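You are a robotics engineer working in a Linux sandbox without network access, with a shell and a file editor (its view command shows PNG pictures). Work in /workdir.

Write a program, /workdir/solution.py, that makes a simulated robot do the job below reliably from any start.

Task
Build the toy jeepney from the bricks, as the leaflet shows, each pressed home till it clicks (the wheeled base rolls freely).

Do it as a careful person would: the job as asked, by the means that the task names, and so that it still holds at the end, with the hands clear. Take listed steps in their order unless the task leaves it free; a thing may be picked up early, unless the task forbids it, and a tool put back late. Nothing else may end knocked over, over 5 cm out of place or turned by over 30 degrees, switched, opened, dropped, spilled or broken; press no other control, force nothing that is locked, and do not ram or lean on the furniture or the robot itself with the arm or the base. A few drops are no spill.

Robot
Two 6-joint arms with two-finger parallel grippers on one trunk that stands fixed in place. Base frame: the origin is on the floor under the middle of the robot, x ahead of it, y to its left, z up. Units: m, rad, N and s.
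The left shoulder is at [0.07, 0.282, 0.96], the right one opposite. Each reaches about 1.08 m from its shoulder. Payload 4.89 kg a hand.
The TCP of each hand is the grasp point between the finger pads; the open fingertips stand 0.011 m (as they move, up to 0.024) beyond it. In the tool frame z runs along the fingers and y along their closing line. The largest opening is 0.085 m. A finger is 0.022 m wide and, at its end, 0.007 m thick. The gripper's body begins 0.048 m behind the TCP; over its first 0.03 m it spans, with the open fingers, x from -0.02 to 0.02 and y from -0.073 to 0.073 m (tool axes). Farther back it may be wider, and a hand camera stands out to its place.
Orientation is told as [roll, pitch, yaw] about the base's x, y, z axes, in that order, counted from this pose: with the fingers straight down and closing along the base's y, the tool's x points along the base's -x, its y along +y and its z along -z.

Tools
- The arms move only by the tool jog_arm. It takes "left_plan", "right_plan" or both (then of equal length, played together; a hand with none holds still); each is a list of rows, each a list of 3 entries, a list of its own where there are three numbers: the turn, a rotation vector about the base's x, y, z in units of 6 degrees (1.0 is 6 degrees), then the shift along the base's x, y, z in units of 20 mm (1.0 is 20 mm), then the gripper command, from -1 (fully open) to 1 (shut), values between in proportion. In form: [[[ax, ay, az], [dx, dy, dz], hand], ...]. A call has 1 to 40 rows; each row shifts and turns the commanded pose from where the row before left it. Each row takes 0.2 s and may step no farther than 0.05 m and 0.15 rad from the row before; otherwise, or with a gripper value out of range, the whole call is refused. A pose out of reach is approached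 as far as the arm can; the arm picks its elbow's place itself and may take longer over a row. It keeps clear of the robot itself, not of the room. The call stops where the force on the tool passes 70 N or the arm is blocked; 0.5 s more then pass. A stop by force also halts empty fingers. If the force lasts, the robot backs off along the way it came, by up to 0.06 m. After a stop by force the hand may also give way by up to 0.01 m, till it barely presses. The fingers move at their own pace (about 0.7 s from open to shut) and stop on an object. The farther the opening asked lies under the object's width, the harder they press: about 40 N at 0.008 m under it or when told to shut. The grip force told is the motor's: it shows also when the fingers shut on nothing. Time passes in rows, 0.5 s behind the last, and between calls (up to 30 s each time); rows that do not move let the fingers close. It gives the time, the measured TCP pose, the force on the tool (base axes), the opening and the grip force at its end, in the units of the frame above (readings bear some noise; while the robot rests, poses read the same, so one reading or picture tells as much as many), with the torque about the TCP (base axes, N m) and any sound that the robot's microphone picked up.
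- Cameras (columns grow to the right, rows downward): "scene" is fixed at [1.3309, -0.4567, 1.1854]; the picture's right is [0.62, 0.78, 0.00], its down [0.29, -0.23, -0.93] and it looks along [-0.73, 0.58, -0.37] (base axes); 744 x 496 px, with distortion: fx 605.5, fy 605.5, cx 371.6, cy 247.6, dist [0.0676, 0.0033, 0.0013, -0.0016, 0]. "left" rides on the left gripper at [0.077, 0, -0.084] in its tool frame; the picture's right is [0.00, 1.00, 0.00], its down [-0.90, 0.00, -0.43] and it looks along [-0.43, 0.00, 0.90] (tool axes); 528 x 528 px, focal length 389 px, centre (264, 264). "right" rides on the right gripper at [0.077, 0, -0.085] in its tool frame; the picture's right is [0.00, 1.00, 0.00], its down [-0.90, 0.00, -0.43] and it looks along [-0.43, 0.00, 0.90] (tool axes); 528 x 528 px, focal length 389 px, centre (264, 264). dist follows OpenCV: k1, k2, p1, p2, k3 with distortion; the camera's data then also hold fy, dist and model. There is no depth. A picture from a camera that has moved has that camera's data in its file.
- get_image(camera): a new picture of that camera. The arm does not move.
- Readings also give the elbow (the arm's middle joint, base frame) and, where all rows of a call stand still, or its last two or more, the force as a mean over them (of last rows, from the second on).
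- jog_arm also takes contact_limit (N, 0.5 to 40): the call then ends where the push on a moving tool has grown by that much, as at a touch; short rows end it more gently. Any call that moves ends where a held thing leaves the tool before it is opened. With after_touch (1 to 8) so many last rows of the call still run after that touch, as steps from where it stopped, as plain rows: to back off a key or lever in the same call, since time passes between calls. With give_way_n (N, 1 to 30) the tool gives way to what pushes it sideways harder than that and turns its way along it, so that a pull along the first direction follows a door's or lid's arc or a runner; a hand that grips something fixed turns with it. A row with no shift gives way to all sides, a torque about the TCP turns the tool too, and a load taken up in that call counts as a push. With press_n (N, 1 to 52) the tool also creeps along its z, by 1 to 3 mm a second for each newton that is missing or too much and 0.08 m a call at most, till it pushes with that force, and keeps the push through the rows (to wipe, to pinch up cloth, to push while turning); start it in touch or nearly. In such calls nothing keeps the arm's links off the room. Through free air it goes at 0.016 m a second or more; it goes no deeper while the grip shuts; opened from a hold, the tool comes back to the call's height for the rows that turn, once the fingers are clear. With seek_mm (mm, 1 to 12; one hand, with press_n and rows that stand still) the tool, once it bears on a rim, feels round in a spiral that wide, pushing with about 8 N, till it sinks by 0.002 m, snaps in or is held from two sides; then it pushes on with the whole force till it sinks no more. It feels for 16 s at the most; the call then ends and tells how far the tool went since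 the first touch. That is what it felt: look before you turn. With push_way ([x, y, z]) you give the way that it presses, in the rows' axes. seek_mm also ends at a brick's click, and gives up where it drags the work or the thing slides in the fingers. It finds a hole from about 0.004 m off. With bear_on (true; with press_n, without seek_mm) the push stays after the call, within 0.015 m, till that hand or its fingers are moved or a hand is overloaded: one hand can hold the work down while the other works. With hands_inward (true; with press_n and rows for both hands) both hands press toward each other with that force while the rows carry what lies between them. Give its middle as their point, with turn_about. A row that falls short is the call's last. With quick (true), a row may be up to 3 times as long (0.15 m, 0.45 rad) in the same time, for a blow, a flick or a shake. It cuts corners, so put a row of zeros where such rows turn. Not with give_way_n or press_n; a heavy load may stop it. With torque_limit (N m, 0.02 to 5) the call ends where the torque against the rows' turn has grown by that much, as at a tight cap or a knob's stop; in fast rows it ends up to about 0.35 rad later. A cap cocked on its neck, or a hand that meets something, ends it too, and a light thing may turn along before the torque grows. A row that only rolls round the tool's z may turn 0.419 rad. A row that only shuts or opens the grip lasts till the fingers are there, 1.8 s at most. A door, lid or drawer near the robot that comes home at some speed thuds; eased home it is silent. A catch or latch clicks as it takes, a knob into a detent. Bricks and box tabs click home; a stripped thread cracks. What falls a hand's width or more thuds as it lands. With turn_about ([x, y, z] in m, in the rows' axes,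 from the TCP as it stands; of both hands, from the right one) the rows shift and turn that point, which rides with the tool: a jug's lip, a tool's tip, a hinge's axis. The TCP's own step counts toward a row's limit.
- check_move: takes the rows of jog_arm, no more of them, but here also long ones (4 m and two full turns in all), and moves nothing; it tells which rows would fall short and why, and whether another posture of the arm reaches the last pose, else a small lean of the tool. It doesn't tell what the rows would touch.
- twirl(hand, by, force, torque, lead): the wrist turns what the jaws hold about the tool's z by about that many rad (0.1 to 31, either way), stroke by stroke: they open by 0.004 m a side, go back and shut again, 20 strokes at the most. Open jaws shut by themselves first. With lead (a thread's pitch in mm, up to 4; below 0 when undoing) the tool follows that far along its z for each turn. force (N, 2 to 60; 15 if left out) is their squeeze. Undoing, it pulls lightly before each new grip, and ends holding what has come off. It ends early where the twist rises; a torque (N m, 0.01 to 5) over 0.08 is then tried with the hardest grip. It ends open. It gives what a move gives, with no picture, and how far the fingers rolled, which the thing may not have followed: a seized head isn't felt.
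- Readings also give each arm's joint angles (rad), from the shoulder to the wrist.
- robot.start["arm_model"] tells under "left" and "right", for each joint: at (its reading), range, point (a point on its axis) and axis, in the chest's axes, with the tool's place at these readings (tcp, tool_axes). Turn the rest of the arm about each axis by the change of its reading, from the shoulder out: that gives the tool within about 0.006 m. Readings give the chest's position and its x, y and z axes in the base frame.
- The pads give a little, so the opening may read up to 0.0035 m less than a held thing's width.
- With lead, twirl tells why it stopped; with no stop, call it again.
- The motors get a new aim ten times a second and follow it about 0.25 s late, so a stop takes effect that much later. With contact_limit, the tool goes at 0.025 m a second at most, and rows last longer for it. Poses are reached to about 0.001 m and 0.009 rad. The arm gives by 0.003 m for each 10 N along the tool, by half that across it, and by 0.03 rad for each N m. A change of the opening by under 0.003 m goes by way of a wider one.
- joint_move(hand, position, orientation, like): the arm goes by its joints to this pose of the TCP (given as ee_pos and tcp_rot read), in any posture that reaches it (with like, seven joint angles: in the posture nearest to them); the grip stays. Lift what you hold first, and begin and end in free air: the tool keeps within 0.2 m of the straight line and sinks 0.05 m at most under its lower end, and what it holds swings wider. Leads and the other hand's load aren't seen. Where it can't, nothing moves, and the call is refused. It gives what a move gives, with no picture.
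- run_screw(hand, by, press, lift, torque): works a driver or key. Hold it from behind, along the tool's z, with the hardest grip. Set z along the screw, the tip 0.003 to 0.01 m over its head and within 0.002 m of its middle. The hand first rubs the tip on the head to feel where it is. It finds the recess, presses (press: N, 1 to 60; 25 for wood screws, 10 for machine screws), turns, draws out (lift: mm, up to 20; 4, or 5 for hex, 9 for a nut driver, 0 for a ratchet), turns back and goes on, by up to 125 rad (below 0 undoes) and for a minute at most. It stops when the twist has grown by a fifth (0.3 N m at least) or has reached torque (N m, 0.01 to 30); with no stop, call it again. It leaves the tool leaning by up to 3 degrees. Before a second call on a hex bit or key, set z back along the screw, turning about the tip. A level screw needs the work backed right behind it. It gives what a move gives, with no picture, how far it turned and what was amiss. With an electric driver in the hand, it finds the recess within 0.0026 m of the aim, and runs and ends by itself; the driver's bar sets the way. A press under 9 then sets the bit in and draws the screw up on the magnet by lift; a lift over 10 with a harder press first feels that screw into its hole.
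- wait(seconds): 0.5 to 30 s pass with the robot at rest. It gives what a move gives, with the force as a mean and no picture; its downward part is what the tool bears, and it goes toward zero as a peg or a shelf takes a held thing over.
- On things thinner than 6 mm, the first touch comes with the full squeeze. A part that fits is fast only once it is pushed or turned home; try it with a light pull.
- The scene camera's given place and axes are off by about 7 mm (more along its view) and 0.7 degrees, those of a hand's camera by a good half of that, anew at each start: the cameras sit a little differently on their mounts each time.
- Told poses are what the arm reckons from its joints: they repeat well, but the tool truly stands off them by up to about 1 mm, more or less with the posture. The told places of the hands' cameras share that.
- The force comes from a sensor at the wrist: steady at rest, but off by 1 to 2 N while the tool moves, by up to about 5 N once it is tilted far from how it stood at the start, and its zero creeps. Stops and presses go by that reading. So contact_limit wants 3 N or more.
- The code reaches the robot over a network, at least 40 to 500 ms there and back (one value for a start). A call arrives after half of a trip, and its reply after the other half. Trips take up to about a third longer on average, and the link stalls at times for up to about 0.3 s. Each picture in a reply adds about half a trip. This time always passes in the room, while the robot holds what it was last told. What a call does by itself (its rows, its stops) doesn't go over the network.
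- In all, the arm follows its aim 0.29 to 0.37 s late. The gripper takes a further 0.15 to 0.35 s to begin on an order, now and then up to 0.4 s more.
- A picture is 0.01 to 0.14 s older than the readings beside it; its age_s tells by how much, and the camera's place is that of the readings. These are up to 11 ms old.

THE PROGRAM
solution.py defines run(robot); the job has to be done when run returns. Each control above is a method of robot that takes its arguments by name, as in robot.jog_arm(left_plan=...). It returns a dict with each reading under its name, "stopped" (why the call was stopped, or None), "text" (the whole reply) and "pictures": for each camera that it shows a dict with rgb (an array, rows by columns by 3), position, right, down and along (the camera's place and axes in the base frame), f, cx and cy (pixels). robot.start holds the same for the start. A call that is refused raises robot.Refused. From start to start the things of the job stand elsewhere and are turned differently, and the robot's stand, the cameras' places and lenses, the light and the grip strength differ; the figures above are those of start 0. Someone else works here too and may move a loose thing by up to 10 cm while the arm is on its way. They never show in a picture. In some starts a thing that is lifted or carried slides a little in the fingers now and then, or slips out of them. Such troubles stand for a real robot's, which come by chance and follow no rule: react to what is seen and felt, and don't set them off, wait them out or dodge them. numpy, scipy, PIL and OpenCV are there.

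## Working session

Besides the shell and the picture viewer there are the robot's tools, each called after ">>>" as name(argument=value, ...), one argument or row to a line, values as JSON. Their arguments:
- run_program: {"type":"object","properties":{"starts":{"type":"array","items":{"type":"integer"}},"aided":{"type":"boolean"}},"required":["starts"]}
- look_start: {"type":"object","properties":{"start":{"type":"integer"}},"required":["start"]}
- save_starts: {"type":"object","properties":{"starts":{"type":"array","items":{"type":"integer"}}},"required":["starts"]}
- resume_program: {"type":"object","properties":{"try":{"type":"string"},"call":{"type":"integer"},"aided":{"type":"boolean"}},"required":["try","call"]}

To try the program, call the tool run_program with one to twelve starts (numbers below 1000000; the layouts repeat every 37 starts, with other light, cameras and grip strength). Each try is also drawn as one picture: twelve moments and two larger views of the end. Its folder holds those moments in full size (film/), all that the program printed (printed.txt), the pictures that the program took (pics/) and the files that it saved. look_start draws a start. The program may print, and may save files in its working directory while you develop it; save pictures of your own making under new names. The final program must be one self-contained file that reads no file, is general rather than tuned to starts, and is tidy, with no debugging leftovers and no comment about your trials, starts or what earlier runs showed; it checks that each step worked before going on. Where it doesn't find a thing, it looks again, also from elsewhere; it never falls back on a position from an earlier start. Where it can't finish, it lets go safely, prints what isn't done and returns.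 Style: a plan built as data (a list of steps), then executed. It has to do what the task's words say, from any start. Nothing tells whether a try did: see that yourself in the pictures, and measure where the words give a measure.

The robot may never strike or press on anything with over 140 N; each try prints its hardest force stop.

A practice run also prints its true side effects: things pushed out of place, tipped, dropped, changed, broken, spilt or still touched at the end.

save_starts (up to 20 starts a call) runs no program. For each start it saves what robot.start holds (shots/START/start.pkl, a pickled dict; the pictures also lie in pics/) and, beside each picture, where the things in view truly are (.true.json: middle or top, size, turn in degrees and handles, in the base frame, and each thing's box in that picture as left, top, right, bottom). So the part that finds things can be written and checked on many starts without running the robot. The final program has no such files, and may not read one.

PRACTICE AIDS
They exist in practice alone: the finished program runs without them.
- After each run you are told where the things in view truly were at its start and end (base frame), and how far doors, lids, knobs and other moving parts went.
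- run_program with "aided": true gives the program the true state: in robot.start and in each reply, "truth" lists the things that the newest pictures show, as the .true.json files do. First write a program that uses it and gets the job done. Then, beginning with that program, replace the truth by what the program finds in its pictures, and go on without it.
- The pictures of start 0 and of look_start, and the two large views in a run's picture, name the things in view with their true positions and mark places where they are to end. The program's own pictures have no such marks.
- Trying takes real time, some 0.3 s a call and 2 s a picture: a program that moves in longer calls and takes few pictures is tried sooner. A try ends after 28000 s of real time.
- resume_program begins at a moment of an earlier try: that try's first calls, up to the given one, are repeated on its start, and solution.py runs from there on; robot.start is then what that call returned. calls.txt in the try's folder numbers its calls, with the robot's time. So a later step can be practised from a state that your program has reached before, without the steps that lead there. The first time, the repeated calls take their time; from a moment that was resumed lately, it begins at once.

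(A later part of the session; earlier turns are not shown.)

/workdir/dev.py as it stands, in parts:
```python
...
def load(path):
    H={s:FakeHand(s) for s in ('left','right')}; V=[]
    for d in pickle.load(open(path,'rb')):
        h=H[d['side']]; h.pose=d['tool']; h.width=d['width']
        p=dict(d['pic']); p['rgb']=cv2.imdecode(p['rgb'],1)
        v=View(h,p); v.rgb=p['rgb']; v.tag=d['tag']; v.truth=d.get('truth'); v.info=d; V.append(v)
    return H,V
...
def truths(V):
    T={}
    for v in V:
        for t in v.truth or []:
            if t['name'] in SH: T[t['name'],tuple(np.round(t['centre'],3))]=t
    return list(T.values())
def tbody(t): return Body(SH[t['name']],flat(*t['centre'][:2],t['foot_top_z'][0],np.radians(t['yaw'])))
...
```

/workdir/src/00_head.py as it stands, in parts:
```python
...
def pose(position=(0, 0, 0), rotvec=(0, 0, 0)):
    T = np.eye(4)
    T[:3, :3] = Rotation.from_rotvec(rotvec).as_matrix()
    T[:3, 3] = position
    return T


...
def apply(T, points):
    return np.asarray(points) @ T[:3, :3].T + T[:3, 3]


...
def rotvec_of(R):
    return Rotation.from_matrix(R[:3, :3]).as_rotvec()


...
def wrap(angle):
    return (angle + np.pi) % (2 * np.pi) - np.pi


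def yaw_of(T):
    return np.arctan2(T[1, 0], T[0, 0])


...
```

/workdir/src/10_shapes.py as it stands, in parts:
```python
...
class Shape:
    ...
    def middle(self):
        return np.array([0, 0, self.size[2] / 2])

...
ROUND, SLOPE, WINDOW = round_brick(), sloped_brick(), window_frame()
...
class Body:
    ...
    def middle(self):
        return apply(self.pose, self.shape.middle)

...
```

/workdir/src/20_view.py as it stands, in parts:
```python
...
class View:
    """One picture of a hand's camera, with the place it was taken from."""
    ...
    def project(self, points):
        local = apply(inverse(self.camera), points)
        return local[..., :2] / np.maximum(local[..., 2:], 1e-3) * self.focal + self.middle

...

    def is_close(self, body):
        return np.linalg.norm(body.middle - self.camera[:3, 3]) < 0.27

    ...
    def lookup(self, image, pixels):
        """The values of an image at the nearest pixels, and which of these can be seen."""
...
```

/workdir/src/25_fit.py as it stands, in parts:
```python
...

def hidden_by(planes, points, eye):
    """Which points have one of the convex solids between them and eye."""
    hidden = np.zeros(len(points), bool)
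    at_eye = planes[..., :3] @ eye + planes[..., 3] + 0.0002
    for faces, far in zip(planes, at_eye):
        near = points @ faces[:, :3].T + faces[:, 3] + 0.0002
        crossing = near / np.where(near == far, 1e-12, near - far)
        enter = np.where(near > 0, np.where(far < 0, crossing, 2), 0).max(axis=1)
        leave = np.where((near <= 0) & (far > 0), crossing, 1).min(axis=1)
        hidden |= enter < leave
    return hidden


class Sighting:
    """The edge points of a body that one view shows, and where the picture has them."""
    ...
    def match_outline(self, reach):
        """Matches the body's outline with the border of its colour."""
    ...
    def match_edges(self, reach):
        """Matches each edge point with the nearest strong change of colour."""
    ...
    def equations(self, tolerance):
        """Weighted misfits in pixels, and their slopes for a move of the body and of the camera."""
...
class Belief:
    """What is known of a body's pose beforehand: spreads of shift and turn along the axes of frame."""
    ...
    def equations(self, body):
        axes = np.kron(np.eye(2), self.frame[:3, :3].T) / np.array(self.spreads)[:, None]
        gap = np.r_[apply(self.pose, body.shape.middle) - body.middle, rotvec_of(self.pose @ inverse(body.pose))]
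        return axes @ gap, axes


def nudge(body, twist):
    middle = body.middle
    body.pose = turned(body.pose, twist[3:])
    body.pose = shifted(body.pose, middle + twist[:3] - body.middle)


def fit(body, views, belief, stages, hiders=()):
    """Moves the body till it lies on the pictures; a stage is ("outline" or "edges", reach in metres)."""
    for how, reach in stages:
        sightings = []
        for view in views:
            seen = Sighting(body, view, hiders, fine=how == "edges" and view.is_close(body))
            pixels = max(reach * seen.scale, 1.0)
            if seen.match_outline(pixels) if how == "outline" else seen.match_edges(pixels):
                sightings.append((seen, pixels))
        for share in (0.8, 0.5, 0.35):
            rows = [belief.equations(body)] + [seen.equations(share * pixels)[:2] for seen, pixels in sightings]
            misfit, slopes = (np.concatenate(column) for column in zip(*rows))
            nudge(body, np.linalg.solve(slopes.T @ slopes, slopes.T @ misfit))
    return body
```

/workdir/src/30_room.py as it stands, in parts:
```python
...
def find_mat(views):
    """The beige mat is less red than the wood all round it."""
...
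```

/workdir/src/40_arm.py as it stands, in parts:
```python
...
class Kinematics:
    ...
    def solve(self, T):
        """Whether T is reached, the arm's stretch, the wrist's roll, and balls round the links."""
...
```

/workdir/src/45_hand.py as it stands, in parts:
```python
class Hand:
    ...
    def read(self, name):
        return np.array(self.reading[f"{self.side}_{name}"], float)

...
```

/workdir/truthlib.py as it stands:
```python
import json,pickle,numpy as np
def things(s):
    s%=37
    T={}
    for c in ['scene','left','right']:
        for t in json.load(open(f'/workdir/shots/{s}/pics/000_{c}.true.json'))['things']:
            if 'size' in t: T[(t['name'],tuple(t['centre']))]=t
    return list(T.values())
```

View /workdir/viz/a.png

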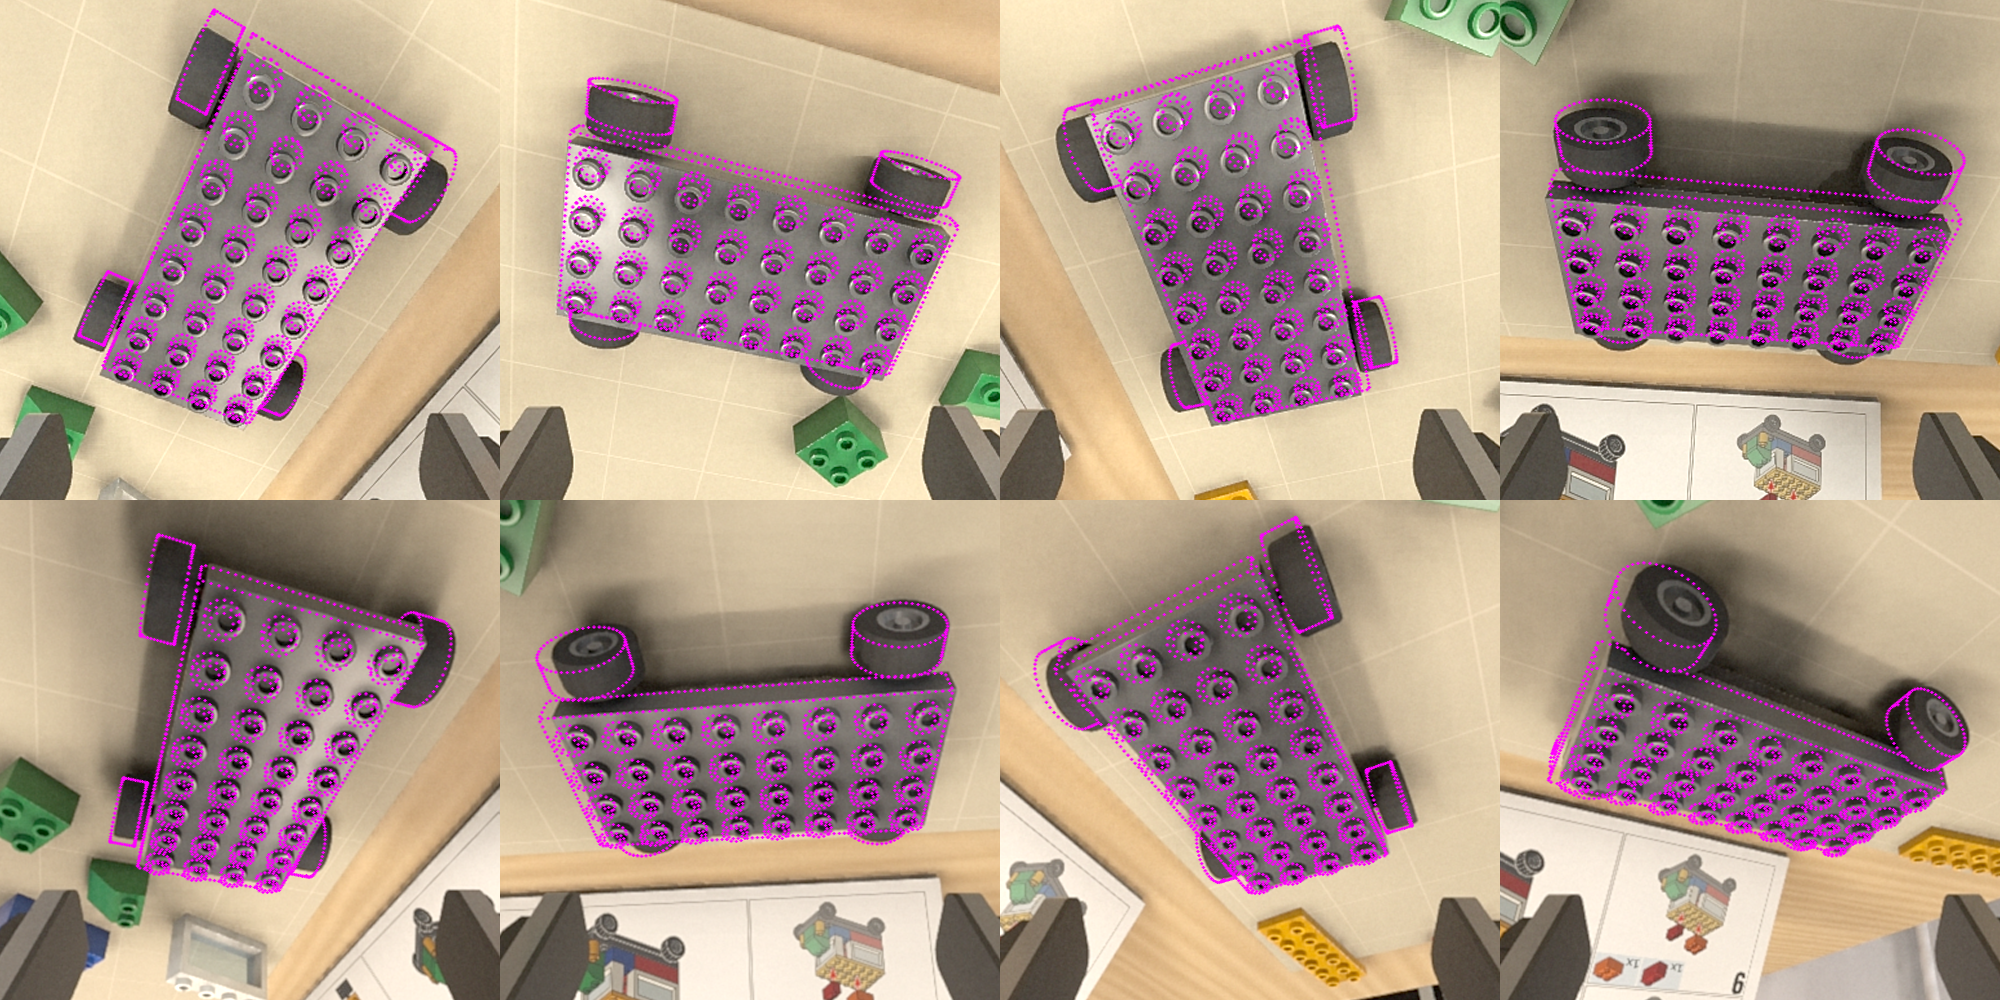

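>>> run_program(
  starts=[6,19,20,11,28,34,32,0],
  aided=true,
)

```text
start 6: the program ran to its end; ended at 200 s after 101 calls; force stops 0; side effects: none; picture: runs/010_start6/film.png
truly, at the start (base frame, m): dark grey wheeled base middle [0.648, 0.106, 0.747], turned 12.0 degrees; red two-by-four brick middle [1.047, 0.063, 0.732], turned -119.0 degrees; red two-by-four brick middle [0.786, 0.234, 0.741], turned 93.0 degrees; blue two-by-four brick middle [0.777, 0.086, 0.741], turned -73.0 degrees; green two-by-two brick middle [0.308, 0.07, 0.732], turned 70.0 degrees; yellow round brick middle [0.831, 0.233, 0.741], turned 106.0 degrees; yellow round brick middle [0.76, 0.176, 0.741], turned 12.0 degrees; green two-by-two sloped brick middle [0.393, 0.199, 0.741], turned 23.0 degrees; white one-by-four window frame middle [0.963, 0.153, 0.75], turned 157.0 degrees; white one-by-four window frame middle [0.317, -0.005, 0.741], turned 129.0 degrees; white one-by-four window frame middle [0.321, 0.205, 0.741], turned -179.0 degrees; yellow two-by-six building plate middle [0.488, 0.22, 0.734], turned -126.0 degrees; yellow two-by-six building plate middle [0.503, 0.0, 0.734], turned 171.0 degrees; orange two-by-two brick middle [0.623, 0.224, 0.741], turned 128.0 degrees; red one-by-two brick middle [0.329, 0.147, 0.728], turned 87.0 degrees; toy wheel middle [0.592, 0.135, 0.743], turned to -0.0 degrees (shut 0.0, open 360.0)
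truly, at the end (base frame, m): dark grey wheeled base middle [0.648, 0.106, 0.747], turned 12.0 degrees; red two-by-four brick middle [1.047, 0.063, 0.732], turned -119.0 degrees; red two-by-four brick middle [0.786, 0.234, 0.741], turned 93.0 degrees; blue two-by-four brick middle [0.777, 0.086, 0.741], turned -73.0 degrees; green two-by-two brick middle [0.308, 0.07, 0.732], turned 70.0 degrees; yellow round brick middle [0.831, 0.233, 0.741], turned 106.0 degrees; yellow round brick middle [0.76, 0.176, 0.741], turned 12.0 degrees; green two-by-two sloped brick middle [0.393, 0.199, 0.741], turned 23.0 degrees; white one-by-four window frame middle [0.963, 0.153, 0.75], turned 157.0 degrees; white one-by-four window frame middle [0.317, -0.005, 0.741], turned 129.0 degrees; white one-by-four window frame middle [0.321, 0.205, 0.741], turned -179.0 degrees; yellow two-by-six building plate middle [0.488, 0.22, 0.734], turned -126.0 degrees; yellow two-by-six building plate middle [0.503, 0.0, 0.734], turned 171.0 degrees; orange two-by-two brick middle [0.623, 0.224, 0.741], turned 128.0 degrees; red one-by-two brick middle [0.329, 0.147, 0.728], turned 87.0 degrees; jeepney leaflet middle [0.698, 0.449, 0.853], turned 1.0 degrees
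truly, parts that move: toy wheel turns from 0 (shut) to 360 (open) degrees: -0 at the start, -0 to -0 on the way, -0 at the end
mat 0.34 [0.666 0.15 ] 0.0 leaf 0.25 [0.038 0.203 0.   ]
miss None [-0.0028709   0.002822   -0.00028448]
miss None [-0.00289788  0.002603    0.0003531 ]
miss None [-0.00378156  0.0019486   0.0004531 ]
miss None [-0.00378521  0.00169418 -0.0001469 ]
miss None [-3.50753883e-03  2.13781390e-03 -4.68955755e-05]
miss None [-3.56717696e-03  1.58013580e-03  5.31044245e-05]
miss None [-0.0036412  0.0015851 -0.0001469]
miss None [-4.34309890e-03  1.39209250e-03 -4.68955755e-05]
miss None [-3.35898022e-03  1.68625420e-03 -4.68955755e-05]
miss None [-3.98326568e-03  1.50906295e-03  5.31044245e-05]
miss None [-3.97897935e-03  1.23298879e-03 -4.68955755e-05]
miss None [-0.00374188  0.00122735 -0.0001469 ]
miss None [-0.00398276  0.00107702 -0.0001469 ]
miss None [-4.08259912e-03  8.51563560e-04 -4.68955755e-05]
miss None [-0.00387168  0.00093852 -0.0002469 ]
miss None [-0.0038325   0.00081167 -0.00048448]
miss None [-0.00344441  0.00097051  0.00011552]
miss None [-0.00396763  0.00082641 -0.00039382]
miss None [-0.0045  0.0008  0.0008]
15 47

start 19: the program ran to its end; ended at 177 s after 103 calls; force stops 0; side effects: none; picture: runs/010_start19/film.png
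truly, at the start (base frame, m): dark grey wheeled base middle [0.638, -0.069, 0.747], turned 49.0 degrees; red two-by-four brick middle [0.629, 0.052, 0.741], turned 76.0 degrees; red two-by-four brick middle [0.829, -0.168, 0.741], turned 33.0 degrees; blue two-by-four brick middle [0.784, -0.045, 0.741], turned 98.0 degrees; green two-by-two brick middle [0.492, -0.174, 0.737], turned -85.0 degrees; yellow round brick middle [0.733, -0.429, 0.732], turned 148.0 degrees; yellow round brick middle [0.559, -0.144, 0.741], turned 75.0 degrees; green two-by-two sloped brick middle [0.37, 0.1, 0.736], turned 41.0 degrees; white one-by-four window frame middle [0.815, -0.266, 0.75], turned 125.0 degrees; white one-by-four window frame middle [0.446, 0.194, 0.746], turned 168.0 degrees; white one-by-four window frame middle [0.286, 0.036, 0.728], turned 77.0 degrees; yellow two-by-six building plate middle [0.594, 0.127, 0.734], turned 61.0 degrees; yellow two-by-six building plate middle [0.465, -0.007, 0.734], turned 135.0 degrees; orange two-by-two brick middle [0.721, 0.0, 0.741], turned -3.0 degrees; red one-by-two brick middle [0.432, -0.088, 0.741], turned -166.0 degrees; toy wheel middle [0.64, -0.006, 0.743], turned to 0.0 degrees (shut 0.0, open 360.0)
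truly, at the end (base frame, m): dark grey wheeled base middle [0.638, -0.069, 0.747], turned 49.0 degrees; red two-by-four brick middle [0.629, 0.052, 0.741], turned 76.0 degrees; red two-by-four brick middle [0.829, -0.168, 0.741], turned 33.0 degrees; blue two-by-four brick middle [0.784, -0.045, 0.741], turned 98.0 degrees; green two-by-two brick middle [0.492, -0.174, 0.737], turned -85.0 degrees; yellow round brick middle [0.733, -0.429, 0.732], turned 148.0 degrees; yellow round brick middle [0.559, -0.144, 0.741], turned 75.0 degrees; green two-by-two sloped brick middle [0.37, 0.1, 0.736], turned 41.0 degrees; white one-by-four window frame middle [0.815, -0.266, 0.75], turned 125.0 degrees; white one-by-four window frame middle [0.446, 0.194, 0.746], turned 168.0 degrees; white one-by-four window frame middle [0.286, 0.036, 0.728], turned 77.0 degrees; yellow two-by-six building plate middle [0.594, 0.127, 0.734], turned 61.0 degrees; yellow two-by-six building plate middle [0.465, -0.007, 0.734], turned 135.0 degrees; orange two-by-two brick middle [0.721, 0.0, 0.741], turned -3.0 degrees; red one-by-two brick middle [0.432, -0.088, 0.741], turned -166.0 degrees
truly, parts that move: toy wheel turns from 0 (shut) to 360 (open) degrees: 0 at the start, 0 to 0 on the way, 0 at the end
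mat 0.41 [ 0.645 -0.076] -45.0 leaf 0.39 [0.021 0.181 0.   ]
miss None [ 0.0013 -0.0033 -0.0006]
miss None [-0.00162219  0.00167971  0.0019531 ]
miss None [-0.00177645  0.00119558  0.0021531 ]
miss None [-0.0021449  0.0012801  0.0021531]
miss None [-0.00165087  0.00175909  0.0023531 ]
miss None [-0.00237931  0.00127764  0.0024531 ]
miss None [-0.00178277  0.00065416  0.0023531 ]
miss None [-0.00172885  0.00093376  0.0024531 ]
miss None [-0.00209223  0.00139357  0.0024531 ]
miss None [-0.00245587  0.0009272   0.0025531 ]
miss None [-0.00214805  0.00144917  0.0024531 ]
15 48

start 20: the program ran to its end; ended at 170 s after 103 calls; force stops 0; side effects: none; picture: runs/010_start20/film.png
truly, at the start (base frame, m): dark grey wheeled base middle [0.708, 0.047, 0.747], turned 135.0 degrees; red two-by-four brick middle [0.711, -0.077, 0.741], turned -55.0 degrees; red two-by-four brick middle [0.972, -0.378, 0.732], turned -101.0 degrees; blue two-by-four brick middle [0.745, -0.189, 0.741], turned -80.0 degrees; green two-by-two brick middle [0.656, -0.2, 0.741], turned -168.0 degrees; yellow round brick middle [0.703, -0.316, 0.728], turned 135.0 degrees; yellow round brick middle [0.839, -0.009, 0.741], turned 107.0 degrees; green two-by-two sloped brick middle [0.378, 0.106, 0.732], turned 85.0 degrees; white one-by-four window frame middle [0.815, -0.16, 0.75], turned 103.0 degrees; white one-by-four window frame middle [0.571, 0.084, 0.75], turned -94.0 degrees; white one-by-four window frame middle [0.476, 0.167, 0.741], turned 122.0 degrees; yellow two-by-six building plate middle [0.606, -0.028, 0.734], turned 48.0 degrees; yellow two-by-six building plate middle [0.438, 0.034, 0.734], turned 82.0 degrees; orange two-by-two brick middle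 [0.654, -0.108, 0.741], turned 57.0 degrees; red one-by-two brick middle [0.548, 0.203, 0.737], turned -37.0 degrees; toy wheel middle [0.645, 0.053, 0.743], turned to 0.0 degrees (shut 0.0, open 360.0)
truly, at the end (base frame, m): dark grey wheeled base middle [0.708, 0.047, 0.747], turned 135.0 degrees; red two-by-four brick middle [0.711, -0.077, 0.741], turned -55.0 degrees; red two-by-four brick middle [0.972, -0.378, 0.732], turned -101.0 degrees; blue two-by-four brick middle [0.745, -0.189, 0.741], turned -80.0 degrees; green two-by-two brick middle [0.656, -0.2, 0.741], turned -168.0 degrees; yellow round brick middle [0.703, -0.316, 0.728], turned 135.0 degrees; yellow round brick middle [0.839, -0.009, 0.741], turned 107.0 degrees; green two-by-two sloped brick middle [0.378, 0.106, 0.732], turned 85.0 degrees; white one-by-four window frame middle [0.815, -0.16, 0.75], turned 103.0 degrees; white one-by-four window frame middle [0.571, 0.084, 0.75], turned -94.0 degrees; white one-by-four window frame middle [0.476, 0.167, 0.741], turned 122.0 degrees; yellow two-by-six building plate middle [0.606, -0.028, 0.734], turned 48.0 degrees; yellow two-by-six building plate middle [0.438, 0.034, 0.734], turned 82.0 degrees; orange two-by-two brick middle [0.654, -0.108, 0.741], turned 57.0 degrees; red one-by-two brick middle [0.548, 0.203, 0.737], turned -37.0 degrees
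truly, parts that move: toy wheel turns from 0 (shut) to 360 (open) degrees: 0 at the start, 0 to 0 on the way, 0 at the end
mat 0.53 [ 0.714 -0.082] -45.0 leaf 0.45 [0.024 0.181 0.   ]
miss None [-0.00123529 -0.00164454 -0.0022469 ]
miss None [-0.00113511 -0.00225431 -0.0022469 ]
miss None [-0.00115485 -0.00248352 -0.0022469 ]
miss None [-0.0011 -0.0023 -0.0021]
miss None [-0.00064914  0.0030564   0.0009531 ]
miss None [-0.00111795  0.00272067  0.0014531 ]
miss None [-0.0007537   0.00277998  0.0014531 ]
miss None [-0.0017446   0.00295288  0.0005531 ]
miss None [-0.00150512  0.00352932  0.0014531 ]
miss None [-0.0011  0.0037  0.0013]
15 48

start 11: the program ran to its end; ended at 188 s after 103 calls; force stops 0; side effects: none; picture: runs/010_start11/film.png
truly, at the start (base frame, m): dark grey wheeled base middle [0.579, 0.168, 0.747], turned -180.0 degrees; red two-by-four brick middle [0.973, 0.011, 0.738], turned -55.0 degrees; red two-by-four brick middle [0.647, -0.075, 0.737], turned 0.0 degrees; blue two-by-four brick middle [0.626, 0.054, 0.741], turned -59.0 degrees; green two-by-two brick middle [0.708, 0.025, 0.741], turned 156.0 degrees; yellow round brick middle [0.886, 0.072, 0.741], turned 135.0 degrees; yellow round brick middle [0.834, 0.015, 0.741], turned 109.0 degrees; green two-by-two sloped brick middle [0.556, -0.078, 0.737], turned 72.0 degrees; white one-by-four window frame middle [0.733, 0.111, 0.75], turned 126.0 degrees; white one-by-four window frame middle [0.782, -0.049, 0.75], turned -71.0 degrees; white one-by-four window frame middle [0.386, 0.042, 0.75], turned -4.0 degrees; yellow two-by-six building plate middle [0.326, 0.168, 0.731], turned 88.0 degrees; yellow two-by-six building plate middle [0.421,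 0.188, 0.734], turned 179.0 degrees; orange two-by-two brick middle [0.551, -0.014, 0.741], turned -165.0 degrees; red one-by-two brick middle [0.292, 0.049, 0.732], turned 58.0 degrees; jeepney leaflet middle [0.667, 0.378, 0.853], turned -1.0 degrees
truly, at the end (base frame, m): dark grey wheeled base middle [0.579, 0.168, 0.747], turned -180.0 degrees; red two-by-four brick middle [0.973, 0.011, 0.738], turned -55.0 degrees; red two-by-four brick middle [0.647, -0.075, 0.737], turned 0.0 degrees; blue two-by-four brick middle [0.626, 0.054, 0.741], turned -59.0 degrees; green two-by-two brick middle [0.708, 0.025, 0.741], turned 156.0 degrees; yellow round brick middle [0.886, 0.072, 0.741], turned 135.0 degrees; yellow round brick middle [0.834, 0.015, 0.741], turned 109.0 degrees; green two-by-two sloped brick middle [0.556, -0.078, 0.737], turned 72.0 degrees; white one-by-four window frame middle [0.733, 0.111, 0.75], turned 126.0 degrees; white one-by-four window frame middle [0.782, -0.049, 0.75], turned -71.0 degrees; white one-by-four window frame middle [0.386, 0.042, 0.75], turned -4.0 degrees; yellow two-by-six building plate middle [0.326, 0.168, 0.731], turned 88.0 degrees; yellow two-by-six building plate middle [0.421, 0.188, 0.734], turned 179.0 degrees; orange two-by-two brick middle [0.551, -0.014, 0.741], turned -165.0 degrees; red one-by-two brick middle [0.292, 0.049, 0.732], turned 58.0 degrees; jeepney leaflet middle [0.667, 0.378, 0.853], turned -1.0 degrees
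truly, parts that move: toy wheel turns from 0 (shut) to 360 (open) degrees: 0 at the start, 0 to 0 on the way, 0 at the end
mat 0.41 [0.645 0.1  ] -1.0 leaf 0.29 [0.016 0.187 0.   ]
miss None [-2.52732612e-03 -2.14293181e-03  8.14749713e-05]
miss None [-0.00271911 -0.00179659 -0.0003469 ]
miss None [-2.56537386e-03 -2.62411119e-03 -4.68955755e-05]
miss None [-0.0032777  -0.00215698 -0.00028448]
miss None [-0.00276234 -0.00236298 -0.00038448]
miss None [-0.00341786 -0.00323993  0.0001531 ]
miss None [-0.00294848 -0.00200734 -0.0002469 ]
miss None [-0.00320433 -0.00254574 -0.0004469 ]
miss None [-3.03684057e-03 -2.73935181e-03  5.31044245e-05]
miss None [-0.00302941 -0.00318288 -0.0004469 ]
miss None [-0.00336363 -0.00142862 -0.0006469 ]
miss None [-0.00274618 -0.00199493 -0.0007469 ]
miss None [-0.00296637 -0.00142774 -0.0004469 ]
miss None [-0.00366896 -0.00191782 -0.0004469 ]
miss None [-0.00337196 -0.00154519 -0.0002469 ]
miss None [-0.00246654 -0.0017464  -0.0001469 ]
miss None [-0.0032228  -0.00092527 -0.0004469 ]
miss None [ 0.00179457 -0.00293793  0.00028147]
miss None [ 0.00136574 -0.00297987 -0.0008469 ]
miss None [ 0.00187025 -0.00249473 -0.0008469 ]
miss None [ 0.00224136 -0.00235744 -0.0002469 ]
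miss None [ 0.00156796 -0.00264474 -0.0008469 ]
miss None [ 0.00143473 -0.00273862  0.0002531 ]
15 48

start 28: the program ran to its end; ended at 177 s after 103 calls; force stops 0; side effects: none; picture: runs/010_start28/film.png
truly, at the start (base frame, m): dark grey wheeled base middle [0.414, 0.277, 0.743], turned -2.0 degrees; red two-by-four brick middle [0.802, 0.251, 0.741], turned 84.0 degrees; red two-by-four brick middle [1.038, 0.106, 0.738], turned 60.0 degrees; blue two-by-four brick middle [0.535, 0.227, 0.741], turned -106.0 degrees; green two-by-two brick middle [0.723, 0.262, 0.741], turned -12.0 degrees; yellow round brick middle [0.794, 0.01, 0.741], turned -33.0 degrees; yellow round brick middle [0.844, 0.054, 0.741], turned -132.0 degrees; green two-by-two sloped brick middle [0.63, 0.273, 0.741], turned -95.0 degrees; white one-by-four window frame middle [0.71, 0.2, 0.75], turned 151.0 degrees; white one-by-four window frame middle [0.607, 0.203, 0.75], turned -103.0 degrees; white one-by-four window frame middle [0.636, 0.089, 0.75], turned 75.0 degrees; yellow two-by-six building plate middle [0.366, 0.029, 0.725], turned 88.0 degrees; yellow two-by-six building plate middle [0.713, 0.039, 0.734], turned -105.0 degrees; orange two-by-two brick middle [0.521, 0.068, 0.741], turned -178.0 degrees; red one-by-two brick middle [0.544, 0.133, 0.741], turned 54.0 degrees; beige project board middle [0.715, 0.15, 0.724], turned 0.0 degrees
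truly, at the end (base frame, m): dark grey wheeled base middle [0.414, 0.277, 0.743], turned -2.0 degrees; red two-by-four brick middle [0.802, 0.251, 0.741], turned 84.0 degrees; red two-by-four brick middle [1.038, 0.106, 0.738], turned 60.0 degrees; blue two-by-four brick middle [0.535, 0.227, 0.741], turned -106.0 degrees; green two-by-two brick middle [0.723, 0.262, 0.741], turned -12.0 degrees; yellow round brick middle [0.794, 0.01, 0.741], turned -33.0 degrees; yellow round brick middle [0.844, 0.054, 0.741], turned -132.0 degrees; green two-by-two sloped brick middle [0.63, 0.273, 0.741], turned -95.0 degrees; white one-by-four window frame middle [0.71, 0.2, 0.75], turned 151.0 degrees; white one-by-four window frame middle [0.607, 0.203, 0.75], turned -103.0 degrees; white one-by-four window frame middle [0.636, 0.089, 0.75], turned 75.0 degrees; yellow two-by-six building plate middle [0.366, 0.029, 0.725], turned 88.0 degrees; yellow two-by-six building plate middle [0.713, 0.039, 0.734], turned -105.0 degrees; orange two-by-two brick middle [0.521, 0.068, 0.741], turned -178.0 degrees; red one-by-two brick middle [0.544, 0.133, 0.741], turned 54.0 degrees; toy wheel middle [0.464, 0.316, 0.743], turned to -0.7 degrees (shut 0.0, open 360.0)
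truly, parts that move: toy wheel turns from 0 (shut) to 360 (open) degrees: 6.8 at the start, -1.7 to 6.8 on the way, -0.7 at the end
mat 0.48 [0.716 0.148] -1.0 leaf 0.31 [0.01  0.189 0.   ]
miss None [ 0.00228594 -0.00148444  0.00215172]
miss None [ 0.0021422  -0.00146158  0.0018531 ]
miss None [ 0.00236449 -0.00044493  0.0019531 ]
miss None [ 0.00236808 -0.00133475  0.0016531 ]
miss None [ 0.00264256 -0.0014164   0.0016531 ]
miss None [ 0.00264722 -0.00131703  0.0015531 ]
miss None [ 0.00324784 -0.00101721  0.0013531 ]
miss None [ 0.00359615 -0.00136129  0.0012531 ]
miss None [ 0.00294868 -0.00144668  0.0016531 ]
miss None [ 0.00304467 -0.00191969  0.0018531 ]
miss None [ 0.00365593 -0.00218749  0.0009531 ]
miss None [ 0.00365791 -0.00153015  0.0017531 ]
miss None [ 0.00419378 -0.00184153  0.0011531 ]
miss None [ 0.00390156 -0.00182516  0.0017531 ]
miss None [ 0.00375833 -0.00220339  0.0013531 ]
miss None [ 0.00445012 -0.00222682  0.0015531 ]
miss None [ 0.00424975 -0.0021177   0.0014531 ]
miss None [ 0.00399935 -0.00219076  0.0016531 ]
miss None [ 0.0039333  -0.00209466  0.0014531 ]
miss None [ 0.00497401 -0.00272018  0.0019531 ]
miss None [ 0.00480663 -0.00286384  0.0021531 ]
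miss None [ 0.00450254 -0.00287872  0.0014531 ]
miss None [ 0.00373348 -0.00254368  0.0010531 ]
miss None [ 0.00441832 -0.0025507   0.0015531 ]
miss None [ 0.00422784 -0.00273099  0.00260618]
miss None [ 0.00511056 -0.00198038  0.00150618]
miss None [ 0.0039 -0.0031  0.0021]
miss None [ 0.00037103 -0.00494648 -0.00051853]
miss None [ 1.0e-04 -4.5e-03 -1.6e-03]
15 48

start 34: the program ran to its end; ended at 162 s after 103 calls; force stops 0; side effects: none; picture: runs/010_start34/film.png
truly, at the start (base frame, m): dark grey wheeled base middle [0.779, 0.188, 0.747], turned 135.0 degrees; red two-by-four brick middle [1.003, -0.145, 0.741], turned 154.0 degrees; red two-by-four brick middle [0.717, 0.015, 0.741], turned -130.0 degrees; blue two-by-four brick middle [0.958, -0.286, 0.732], turned -60.0 degrees; green two-by-two brick middle [0.736, -0.104, 0.741], turned -164.0 degrees; yellow round brick middle [0.957, -0.184, 0.741], turned -69.0 degrees; yellow round brick middle [0.939, 0.024, 0.741], turned -73.0 degrees; green two-by-two sloped brick middle [0.605, 0.325, 0.739], turned -178.0 degrees; white one-by-four window frame middle [0.589, 0.046, 0.75], turned 178.0 degrees; white one-by-four window frame middle [0.868, 0.129, 0.75], turned -6.0 degrees; white one-by-four window frame middle [0.8, 0.059, 0.75], turned 67.0 degrees; yellow two-by-six building plate middle [0.471, 0.149, 0.734], turned -61.0 degrees; yellow two-by-six building plate middle [0.631, 0.117, 0.734], turned -52.0 degrees; orange two-by-two brick middle [0.624, -0.015, 0.738], turned -150.0 degrees; red one-by-two brick middle [0.497, 0.273, 0.732], turned -178.0 degrees; toy wheel middle [0.773, 0.252, 0.743], turned to 0.0 degrees (shut 0.0, open 360.0)
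truly, at the end (base frame, m): dark grey wheeled base middle [0.779, 0.188, 0.747], turned 135.0 degrees; red two-by-four brick middle [1.003, -0.145, 0.741], turned 154.0 degrees; red two-by-four brick middle [0.717, 0.015, 0.741], turned -130.0 degrees; blue two-by-four brick middle [0.958, -0.286, 0.732], turned -60.0 degrees; green two-by-two brick middle [0.736, -0.104, 0.741], turned -164.0 degrees; yellow round brick middle [0.957, -0.184, 0.741], turned -69.0 degrees; yellow round brick middle [0.939, 0.024, 0.741], turned -73.0 degrees; green two-by-two sloped brick middle [0.605, 0.325, 0.739], turned -178.0 degrees; white one-by-four window frame middle [0.589, 0.046, 0.75], turned 178.0 degrees; white one-by-four window frame middle [0.868, 0.129, 0.75], turned -6.0 degrees; white one-by-four window frame middle [0.8, 0.059, 0.75], turned 67.0 degrees; yellow two-by-six building plate middle [0.471, 0.149, 0.734], turned -61.0 degrees; yellow two-by-six building plate middle [0.631, 0.117, 0.734], turned -52.0 degrees; orange two-by-two brick middle [0.624, -0.015, 0.738], turned -150.0 degrees; red one-by-two brick middle [0.497, 0.273, 0.732], turned -178.0 degrees
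truly, parts that move: toy wheel turns from 0 (shut) to 360 (open) degrees: 0 at the start, 0 to 0 on the way, 0 at the end
mat 0.47 [0.785 0.059] -45.0 leaf 0.34 [-0.006  0.179  0.   ]
miss None [ 0.00221193 -0.00056954  0.0024531 ]
miss None [2.47267486e-03 7.35237396e-05 2.55310442e-03]
miss None [ 0.00199849 -0.00067634  0.0022531 ]
miss None [ 0.00241145 -0.0004597   0.0027531 ]
miss None [2.74260138e-03 9.39146380e-05 2.25310442e-03]
miss None [0.00373542 0.00054109 0.0023531 ]
miss None [ 0.00343152 -0.00031687  0.0023531 ]
miss None [ 0.00350828 -0.0005569   0.0021531 ]
miss None [ 0.00308865 -0.00119291  0.0021531 ]
miss None [ 0.0030526  -0.00109781  0.0027531 ]
miss None [ 0.00317696 -0.0009855   0.0019531 ]
miss None [ 0.00351443 -0.000648    0.0022531 ]
miss None [ 0.00270545 -0.00141457  0.0021531 ]
miss None [ 0.00254995 -0.00106997  0.00161552]
miss None [ 0.00263629 -0.0007645   0.00171552]
miss None [ 0.0036 -0.0011  0.0015]
15 48

start 32: the program ran to its end; ended at 190 s after 103 calls; force stops 0; side effects: none; picture: runs/010_start32/film.png
truly, at the start (base frame, m): dark grey wheeled base middle [0.644, 0.132, 0.747], turned 21.0 degrees; red two-by-four brick middle [0.778, 0.016, 0.741], turned 59.0 degrees; red two-by-four brick middle [0.79, 0.146, 0.741], turned 64.0 degrees; blue two-by-four brick middle [0.848, 0.134, 0.741], turned -89.0 degrees; green two-by-two brick middle [0.714, -0.122, 0.738], turned 36.0 degrees; yellow round brick middle [0.834, -0.025, 0.741], turned -28.0 degrees; yellow round brick middle [0.896, -0.099, 0.741], turned -65.0 degrees; green two-by-two sloped brick middle [0.388, -0.047, 0.737], turned 20.0 degrees; white one-by-four window frame middle [0.956, 0.064, 0.75], turned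 -168.0 degrees; white one-by-four window frame middle [0.523, -0.077, 0.75], turned -89.0 degrees; white one-by-four window frame middle [0.59, -0.039, 0.75], turned 152.0 degrees; yellow two-by-six building plate middle [0.441, 0.045, 0.734], turned -179.0 degrees; yellow two-by-six building plate middle [0.467, 0.182, 0.734], turned 91.0 degrees; orange two-by-two brick middle [0.531, 0.167, 0.741], turned 159.0 degrees; red one-by-two brick middle [0.394, 0.144, 0.737], turned 131.0 degrees; jeepney leaflet middle [0.734, 0.34, 0.853], turned 2.0 degrees
truly, at the end (base frame, m): dark grey wheeled base middle [0.644, 0.132, 0.747], turned 21.0 degrees; red two-by-four brick middle [0.778, 0.016, 0.741], turned 59.0 degrees; red two-by-four brick middle [0.79, 0.146, 0.741], turned 64.0 degrees; blue two-by-four brick middle [0.848, 0.134, 0.741], turned -89.0 degrees; green two-by-two brick middle [0.714, -0.122, 0.738], turned 36.0 degrees; yellow round brick middle [0.834, -0.025, 0.741], turned -28.0 degrees; yellow round brick middle [0.896, -0.099, 0.741], turned -65.0 degrees; green two-by-two sloped brick middle [0.388, -0.047, 0.737], turned 20.0 degrees; white one-by-four window frame middle [0.956, 0.064, 0.75], turned -168.0 degrees; white one-by-four window frame middle [0.523, -0.077, 0.75], turned -89.0 degrees; white one-by-four window frame middle [0.59, -0.039, 0.75], turned 152.0 degrees; yellow two-by-six building plate middle [0.441, 0.045, 0.734], turned -179.0 degrees; yellow two-by-six building plate middle [0.467, 0.182, 0.734], turned 91.0 degrees; orange two-by-two brick middle [0.531, 0.167, 0.741], turned 159.0 degrees; red one-by-two brick middle [0.394, 0.144, 0.737], turned 131.0 degrees
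truly, parts that move: toy wheel turns from 0 (shut) to 360 (open) degrees: 0 at the start, 0 to 0 on the way, 0 at the end
mat 0.40 [0.712 0.05 ] -0.0 leaf 0.33 [0.022 0.192 0.   ]
miss None [-0.00273907 -0.00132151 -0.0003469 ]
miss None [-0.00271463 -0.00180194 -0.0008469 ]
miss None [-0.00270838 -0.00208491 -0.0006469 ]
miss None [-1.35614069e-05  2.78734066e-03 -1.34689558e-03]
miss None [ 0.0003  0.0028 -0.0014]
15 48

start 0: the program ran to its end; ended at 180 s after 103 calls; force stops 0; side effects: none; picture: runs/010_start0/film.png
truly, at the start (base frame, m): dark grey wheeled base middle [0.624, 0.081, 0.747], turned 71.0 degrees; red two-by-four brick middle [0.731, 0.01, 0.741], turned 92.0 degrees; red two-by-four brick middle [0.878, 0.062, 0.741], turned -94.0 degrees; blue two-by-four brick middle [0.699, 0.265, 0.741], turned -92.0 degrees; green two-by-two brick middle [0.519, 0.217, 0.741], turned -17.0 degrees; yellow round brick middle [0.749, 0.234, 0.741], turned -106.0 degrees; yellow round brick middle [1.042, 0.145, 0.732], turned 131.0 degrees; green two-by-two sloped brick middle [0.322, 0.073, 0.732], turned 105.0 degrees; white one-by-four window frame middle [0.913, 0.185, 0.75], turned 175.0 degrees; white one-by-four window frame middle [0.397, 0.0, 0.75], turned 13.0 degrees; white one-by-four window frame middle [0.423, 0.296, 0.75], turned -179.0 degrees; yellow two-by-six building plate middle [0.489, 0.064, 0.734], turned -5.0 degrees; yellow two-by-six building plate middle [0.738, 0.16, 0.734], turned 106.0 degrees; orange two-by-two brick middle [0.583, 0.227, 0.741], turned 90.0 degrees; red one-by-two brick middle [0.447, 0.258, 0.741], turned 108.0 degrees; jeepney leaflet middle [0.664, 0.431, 0.853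], turned 2.0 degrees
truly, at the end (base frame, m): dark grey wheeled base middle [0.624, 0.081, 0.747], turned 71.0 degrees; red two-by-four brick middle [0.731, 0.01, 0.741], turned 92.0 degrees; red two-by-four brick middle [0.878, 0.062, 0.741], turned -94.0 degrees; blue two-by-four brick middle [0.699, 0.265, 0.741], turned -92.0 degrees; green two-by-two brick middle [0.519, 0.217, 0.741], turned -17.0 degrees; yellow round brick middle [0.749, 0.234, 0.741], turned -106.0 degrees; yellow round brick middle [1.042, 0.145, 0.732], turned 131.0 degrees; green two-by-two sloped brick middle [0.322, 0.073, 0.732], turned 105.0 degrees; white one-by-four window frame middle [0.913, 0.185, 0.75], turned 175.0 degrees; white one-by-four window frame middle [0.397, 0.0, 0.75], turned 13.0 degrees; white one-by-four window frame middle [0.423, 0.296, 0.75], turned -179.0 degrees; yellow two-by-six building plate middle [0.489, 0.064, 0.734], turned -5.0 degrees; yellow two-by-six building plate middle [0.738, 0.16, 0.734], turned 106.0 degrees; orange two-by-two brick middle [0.583, 0.227, 0.741], turned 90.0 degrees; red one-by-two brick middle [0.447, 0.258, 0.741], turned 108.0 degrees; jeepney leaflet middle [0.664, 0.431, 0.853], turned 2.0 degrees
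truly, parts that move: toy wheel turns from 0 (shut) to 360 (open) degrees: -0 at the start, -0 to -0 on the way, -0 at the end
mat 0.48 [0.661 0.152] 0.0 leaf 0.25 [0.005 0.184 0.   ]
miss None [ 0.0015836  -0.00303729 -0.00098448]
miss None [ 0.00118468 -0.00304185 -0.0001469 ]
miss None [ 0.00173455 -0.0029767  -0.0005469 ]
miss None [ 0.00117657 -0.00325198 -0.0005469 ]
miss None [ 0.00043952 -0.00324383 -0.0009469 ]
miss None [ 0.00177406 -0.0024686  -0.0003469 ]
miss None [ 0.00142768 -0.00275981 -0.0005469 ]
miss None [ 0.00132516 -0.00291665 -0.0009469 ]
miss None [ 0.00186654 -0.0026892  -0.0010469 ]
miss None [ 0.00217862 -0.00229274 -0.0001469 ]
miss None [ 0.00189666 -0.00274449 -0.0002469 ]
miss None [ 0.00193109 -0.00328106 -0.0002469 ]
miss None [ 0.0012 -0.0027 -0.0009]
15 48
```

```bash
cd /workdir && ls runs && head -c 2500 runs/010_start28/calls.txt; echo; ls runs/010_start28
```

```text
003_start0
004_start0
005_start0
006_start0
007_start0
008_start2
008_start27
009_start27
010_start0
010_start11
010_start19
010_start20
010_start28
010_start32
010_start34
010_start6
1 1.7 s jog_arm
2 3.0 s jog_arm
3 6.2 s jog_arm
4 8.7 s jog_arm
5 8.8 s get_image
6 11.2 s jog_arm
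7 11.3 s get_image
8 14.3 s jog_arm
9 17.3 s jog_arm
10 17.3 s get_image
11 19.8 s jog_arm
12 19.8 s get_image
13 23.2 s jog_arm
14 27.9 s jog_arm
15 27.9 s get_image
16 31.6 s jog_arm
17 31.6 s get_image
18 33.5 s jog_arm
19 33.5 s get_image
20 37.1 s jog_arm
21 37.2 s get_image
22 39.4 s jog_arm
23 39.4 s get_image
24 43.1 s jog_arm
25 43.1 s get_image
26 45.2 s jog_arm
27 45.2 s get_image
28 48.0 s jog_arm
29 48.1 s get_image
30 51.5 s jog_arm
31 51.6 s get_image
32 59.3 s jog_arm
33 59.3 s get_image
34 61.1 s jog_arm
35 61.2 s get_image
36 68.8 s jog_arm
37 68.9 s get_image
38 71.2 s jog_arm
39 71.3 s get_image
40 74.9 s jog_arm
41 75.0 s get_image
42 76.8 s jog_arm
43 76.9 s get_image
44 80.6 s jog_arm
45 80.6 s get_image
46 82.3 s jog_arm
47 82.4 s get_image
48 86.1 s jog_arm
49 86.2 s get_image
50 87.7 s jog_arm
51 87.8 s get_image
52 91.4 s jog_arm
53 91.5 s get_image
54 92.9 s jog_arm
55 92.9 s get_image
56 96.6 s jog_arm
57 96.6 s get_image
58 97.9 s jog_arm
59 98.0 s get_image
60 101.6 s jog_arm
61 101.7 s get_image
62 103.6 s jog_arm
63 103.7 s get_image
64 107.3 s jog_arm
65 107.4 s get_image
66 109.1 s jog_arm
67 109.2 s get_image
68 112.8 s jog_arm
69 112.9 s get_image
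70 114.7 s jog_arm
71 114.8 s get_image
72 118.4 s jog_arm
73 118.5 s get_image
74 120.7 s jog_arm
75 120.7 s get_image
76 124.4 s jog_arm
77 124.4 s get_image
78 126.7 s jog_arm
79 126.8 s get_image
80 130.4 s jog_arm
81 130.5 s get_image
82 132.7 s jog_arm
83 132.8 s get_image
84 136.4 s jog_arm
85 136.5 s get_image
86 138.6 s jog_arm
87 138.7 s get_image
88 142.5 s jog_arm
89 142.6 s get_image
90 144.4 s jog_arm
91 144.5 s get_image
92 147.3 s jog_arm
93 147.4 s get_image
94 152.4 s jog_arm
95 157.3 s jog_arm
96 157.3 s get_image
97 161.0 s jog_arm
98 161.1 s get_image
99 164.7 s jog_arm
100 164.8 s get_image
101 171.9 s jog_arm
102 171.9 s get_image
103 177.0 s jog_arm

calls.txt
data.pkl
film
film.png
pics
printed.txt
solution.py
```

```bash
cd /workdir && python3 - <<'EOF'
import re
s=open('src/25_fit.py').read()
i=s.index('def fit(')
s=s[:i]+'''def fit(beliefs, views, stages, hiders=(), hands=()):
    """Moves bodies, and the camera mounts of hands, till the bodies lie on the pictures.

    beliefs maps each body to its Belief; a stage is ("outline" or "edges", reach in metres).
    """
    slot = {thing: np.arange(6) + 6 * k for k, thing in enumerate([*beliefs, *hands])}
    for how, reach in stages:
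        sightings = []
        for body, view in itertools.product(beliefs, views):
            if view.shows(body):
                seen = Sighting(body, view, hiders, fine=how == "edges" and view.is_close(body))
                pixels = max(reach * seen.scale, 1.0)
                if seen.match_outline(pixels) if how == "outline" else seen.match_edges(pixels):
                    sightings.append((seen, pixels))
        for share in (0.8, 0.5, 0.35):
            terms = [(slot[body], *belief.equations(body)) for body, belief in beliefs.items()]
            terms += [(slot[hand], -np.r_[hand.mount[:3, 3], rotvec_of(hand.mount)] / MOUNT_SPREADS,
                       np.diag(1 / MOUNT_SPREADS)) for hand in hands]
            for seen, pixels in sightings:
                misfit, by_body, by_mount = seen.equations(share * pixels)
                if seen.view.hand in hands:
                    terms.append((np.r_[slot[seen.body], slot[seen.view.hand]], misfit, np.c_[by_body, by_mount]))
                else:
                    terms.append((slot[seen.body], misfit, by_body))
            stiffness, pull = np.zeros((6 * len(slot),) * 2), np.zeros(6 * len(slot))
            for where, misfit, slopes in terms:
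                stiffness[np.ix_(where, where)] += slopes.T @ slopes
                pull[where] += slopes.T @ misfit
            step = np.linalg.solve(stiffness, pull)
            for body in beliefs:
                nudge(body, step[slot[body]])
            for hand in hands:
                hand.mount = hand.mount @ pose(*step[slot[hand]].reshape(2, 3))
'''
s=s.replace('def hidden_by(','MOUNT_SPREADS = np.array([0.005, 0.005, 0.005, 0.01, 0.01, 0.01])\n\n\ndef hidden_by(')
open('src/25_fit.py','w').write(s)
s=open('src/20_view.py').read()
s=s.replace('''    def is_close(self''','''    def shows(self, body):
        return np.abs(self.project(body.middle) - self.middle).max() < self.middle[0] + 20

    def is_close(self''')
open('src/20_view.py','w').write(s)
EOF
cat >> dev.py <<'EOF'
RUNS={s:f'runs/010_start{s}/data.pkl' for s in (6,19,20,11,28,34,32,0)}; RUNS[27]='runs/009_start27/data.pkl'
def matcol(H,V):
    mat=find_mat([v for v in V if v.tag=='over'])[1]
    P=apply(mat,np.stack(np.meshgrid(np.linspace(-.29,.29,40),np.linspace(-.14,.14,20),[.009]),-1).reshape(-1,3))
    for v in V:
        c,ok=v.lookup(v.log,v.project(P)); v.matc=np.median(c[ok],axis=0) if ok.sum()>10 else None
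    for h in H.values(): h.mat_colour=np.median([v.matc for v in V if v.hand is h and v.matc is not None],axis=0)
    return mat
EOF
cat > t3.py <<'EOF'
exec(open('dev.py').read())
PRO=dict(dark=(-.08,.18,-.76),red=(1.0,.09,-1.16),blue=(-.3,.69,-.7),green=(-.86,-.38,-.36),yellow=(.26,-.97,-.25),white=(-.07,.14,.21),orange=(.58,-.48,-.45),wood=(.17,-.13,-.05),mat=(0,0,0))
def colour(self,name):
    if name not in self.maps:
        d=self.log-self.hand.mat_colour; f=np.dstack([d[...,0]-d[...,1],d[...,2]-d[...,1],d[...,1]*0.25])
        D={k:np.linalg.norm(f-np.array(p)*[1,1,.25],axis=2) for k,p in PRO.items()}
        o=np.min([D[k] for k in D if k!=name],axis=0)
        self.maps[name]=np.clip((o-D[name])/0.1,-1,1).astype(np.float32)
    return self.maps[name]
View.colour=colour
out={}
for s in RUNS:
    H,V=load(RUNS[s]); mat=matcol(H,V); T=truths(V)
    B=[tbody(t) for t in T if t['tilt']==0]; T0=[t for t in T if t['tilt']==0]
    bel={b:Belief(b.pose.copy(),(.003,.003,.0001,.001,.001,.05)) for b in B}
    C=[v for v in V if v.tag!='over' and v.tag!='survey']
    t=time.time()
    fit(bel,C,[('outline',.006),('outline',.003),('edges',.0015),('edges',.0008),('edges',.0006)],B,list(H.values()))
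    print(s,'%.1fs'%(time.time()-t))
    for h in H.values(): print(' ',h.side,h.mount[:3,3]*1000,np.degrees(rotvec_of(h.mount)),np.exp(h.mat_colour).round())
    E=np.array([[*((b.pose[:2,3]-t['centre'][:2])*1000),np.degrees(wrap(yaw_of(b.pose)-np.radians(t['yaw'])))] for b,t in zip(B,T0) if b.shape is not ROUND])
    print('  err mean',E.mean(0),'std',E.std(0))
    out[s]=({k:h.mount for k,h in H.items()},[(b.shape.name,b.pose) for b in B],mat)
pickle.dump(out,open('cal.pkl','wb'))
EOF
python3 t3.py
```

```text
6 17.9s
  left [-0.722 -0.287 -2.162] [0.201 0.181 0.013] [152. 132. 103.]
  right [-4.818  3.19  -2.32 ] [ 0.373 -0.598 -0.214] [166. 133. 102.]
  err mean [ 0.294  0.3   -0.025] std [0.169 0.239 0.189]
19 11.5s
  left [1.68  5.16  1.766] [ 0.097 -0.209 -0.092] [164. 145. 117.]
  right [-4.859  0.734 -3.632] [ 0.144 -0.087  0.059] [164. 142. 114.]
  err mean [0.02  0.363 0.174] std [0.366 0.269 0.258]
20 12.9s
  left [1.32  1.828 1.985] [ 0.005  0.046 -0.11 ] [152. 126. 104.]
  right [-3.575  5.019 -1.449] [ 0.213  0.217 -0.095] [166. 137. 106.]
  err mean [-0.069 -0.235 -0.116] std [0.265 0.571 0.219]
11 11.6s
  left [-2.377  1.64   3.887] [-0.077 -0.384  0.143] [161. 138. 107.]
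  right [4.6   2.264 2.22 ] [ 0.054 -0.191  0.277] [143. 126. 104.]
  err mean [-0.278  0.351 -0.003] std [0.301 0.293 0.471]
28 12.1s
  left [-0.443  0.674 -2.305] [ 0.074  0.181 -0.641] [168. 145. 114.]
  right [ 1.452 -2.245 -6.206] [0.112 0.008 0.205] [118. 113.  94.]
  err mean [-0.084 -0.463 -0.096] std [0.175 0.15  0.229]
34 12.0s
  left [-0.562  0.12  -4.389] [-0.216 -0.018 -0.38 ] [151. 132. 105.]
  right [-0.466  5.46  -2.313] [ 0.303 -0.314 -0.248] [151. 134. 107.]
  err mean [-0.194 -0.159  0.039] std [0.767 0.332 0.24 ]
32 10.7s
  left [ 1.326  3.672 -5.702] [ 0.013 -0.074  0.054] [148. 132. 104.]
  right [-1.626  2.054 -6.184] [0.006 0.213 0.137] [145. 124.  99.]
  err mean [-0.29  -0.49  -0.073] std [0.292 0.132 0.191]
0 12.5s
  left [2.147 4.661 2.539] [ 0.379 -0.255 -0.019] [157. 135. 109.]
  right [-4.01  -0.01   2.099] [-0.023 -0.258  0.376] [153. 126.  99.]
  err mean [0.262 0.284 0.091] std [0.135 0.168 0.229]
27 13.5s
  left [ 1.326 -3.467 -1.455] [-0.079  0.222  0.087] [172. 152. 119.]
  right [-1.078  0.384 -2.729] [-0.111 -0.369 -0.032] [170. 149. 117.]
  err mean [ 0.371 -0.297 -0.078] std [0.417 0.336 0.189]
```

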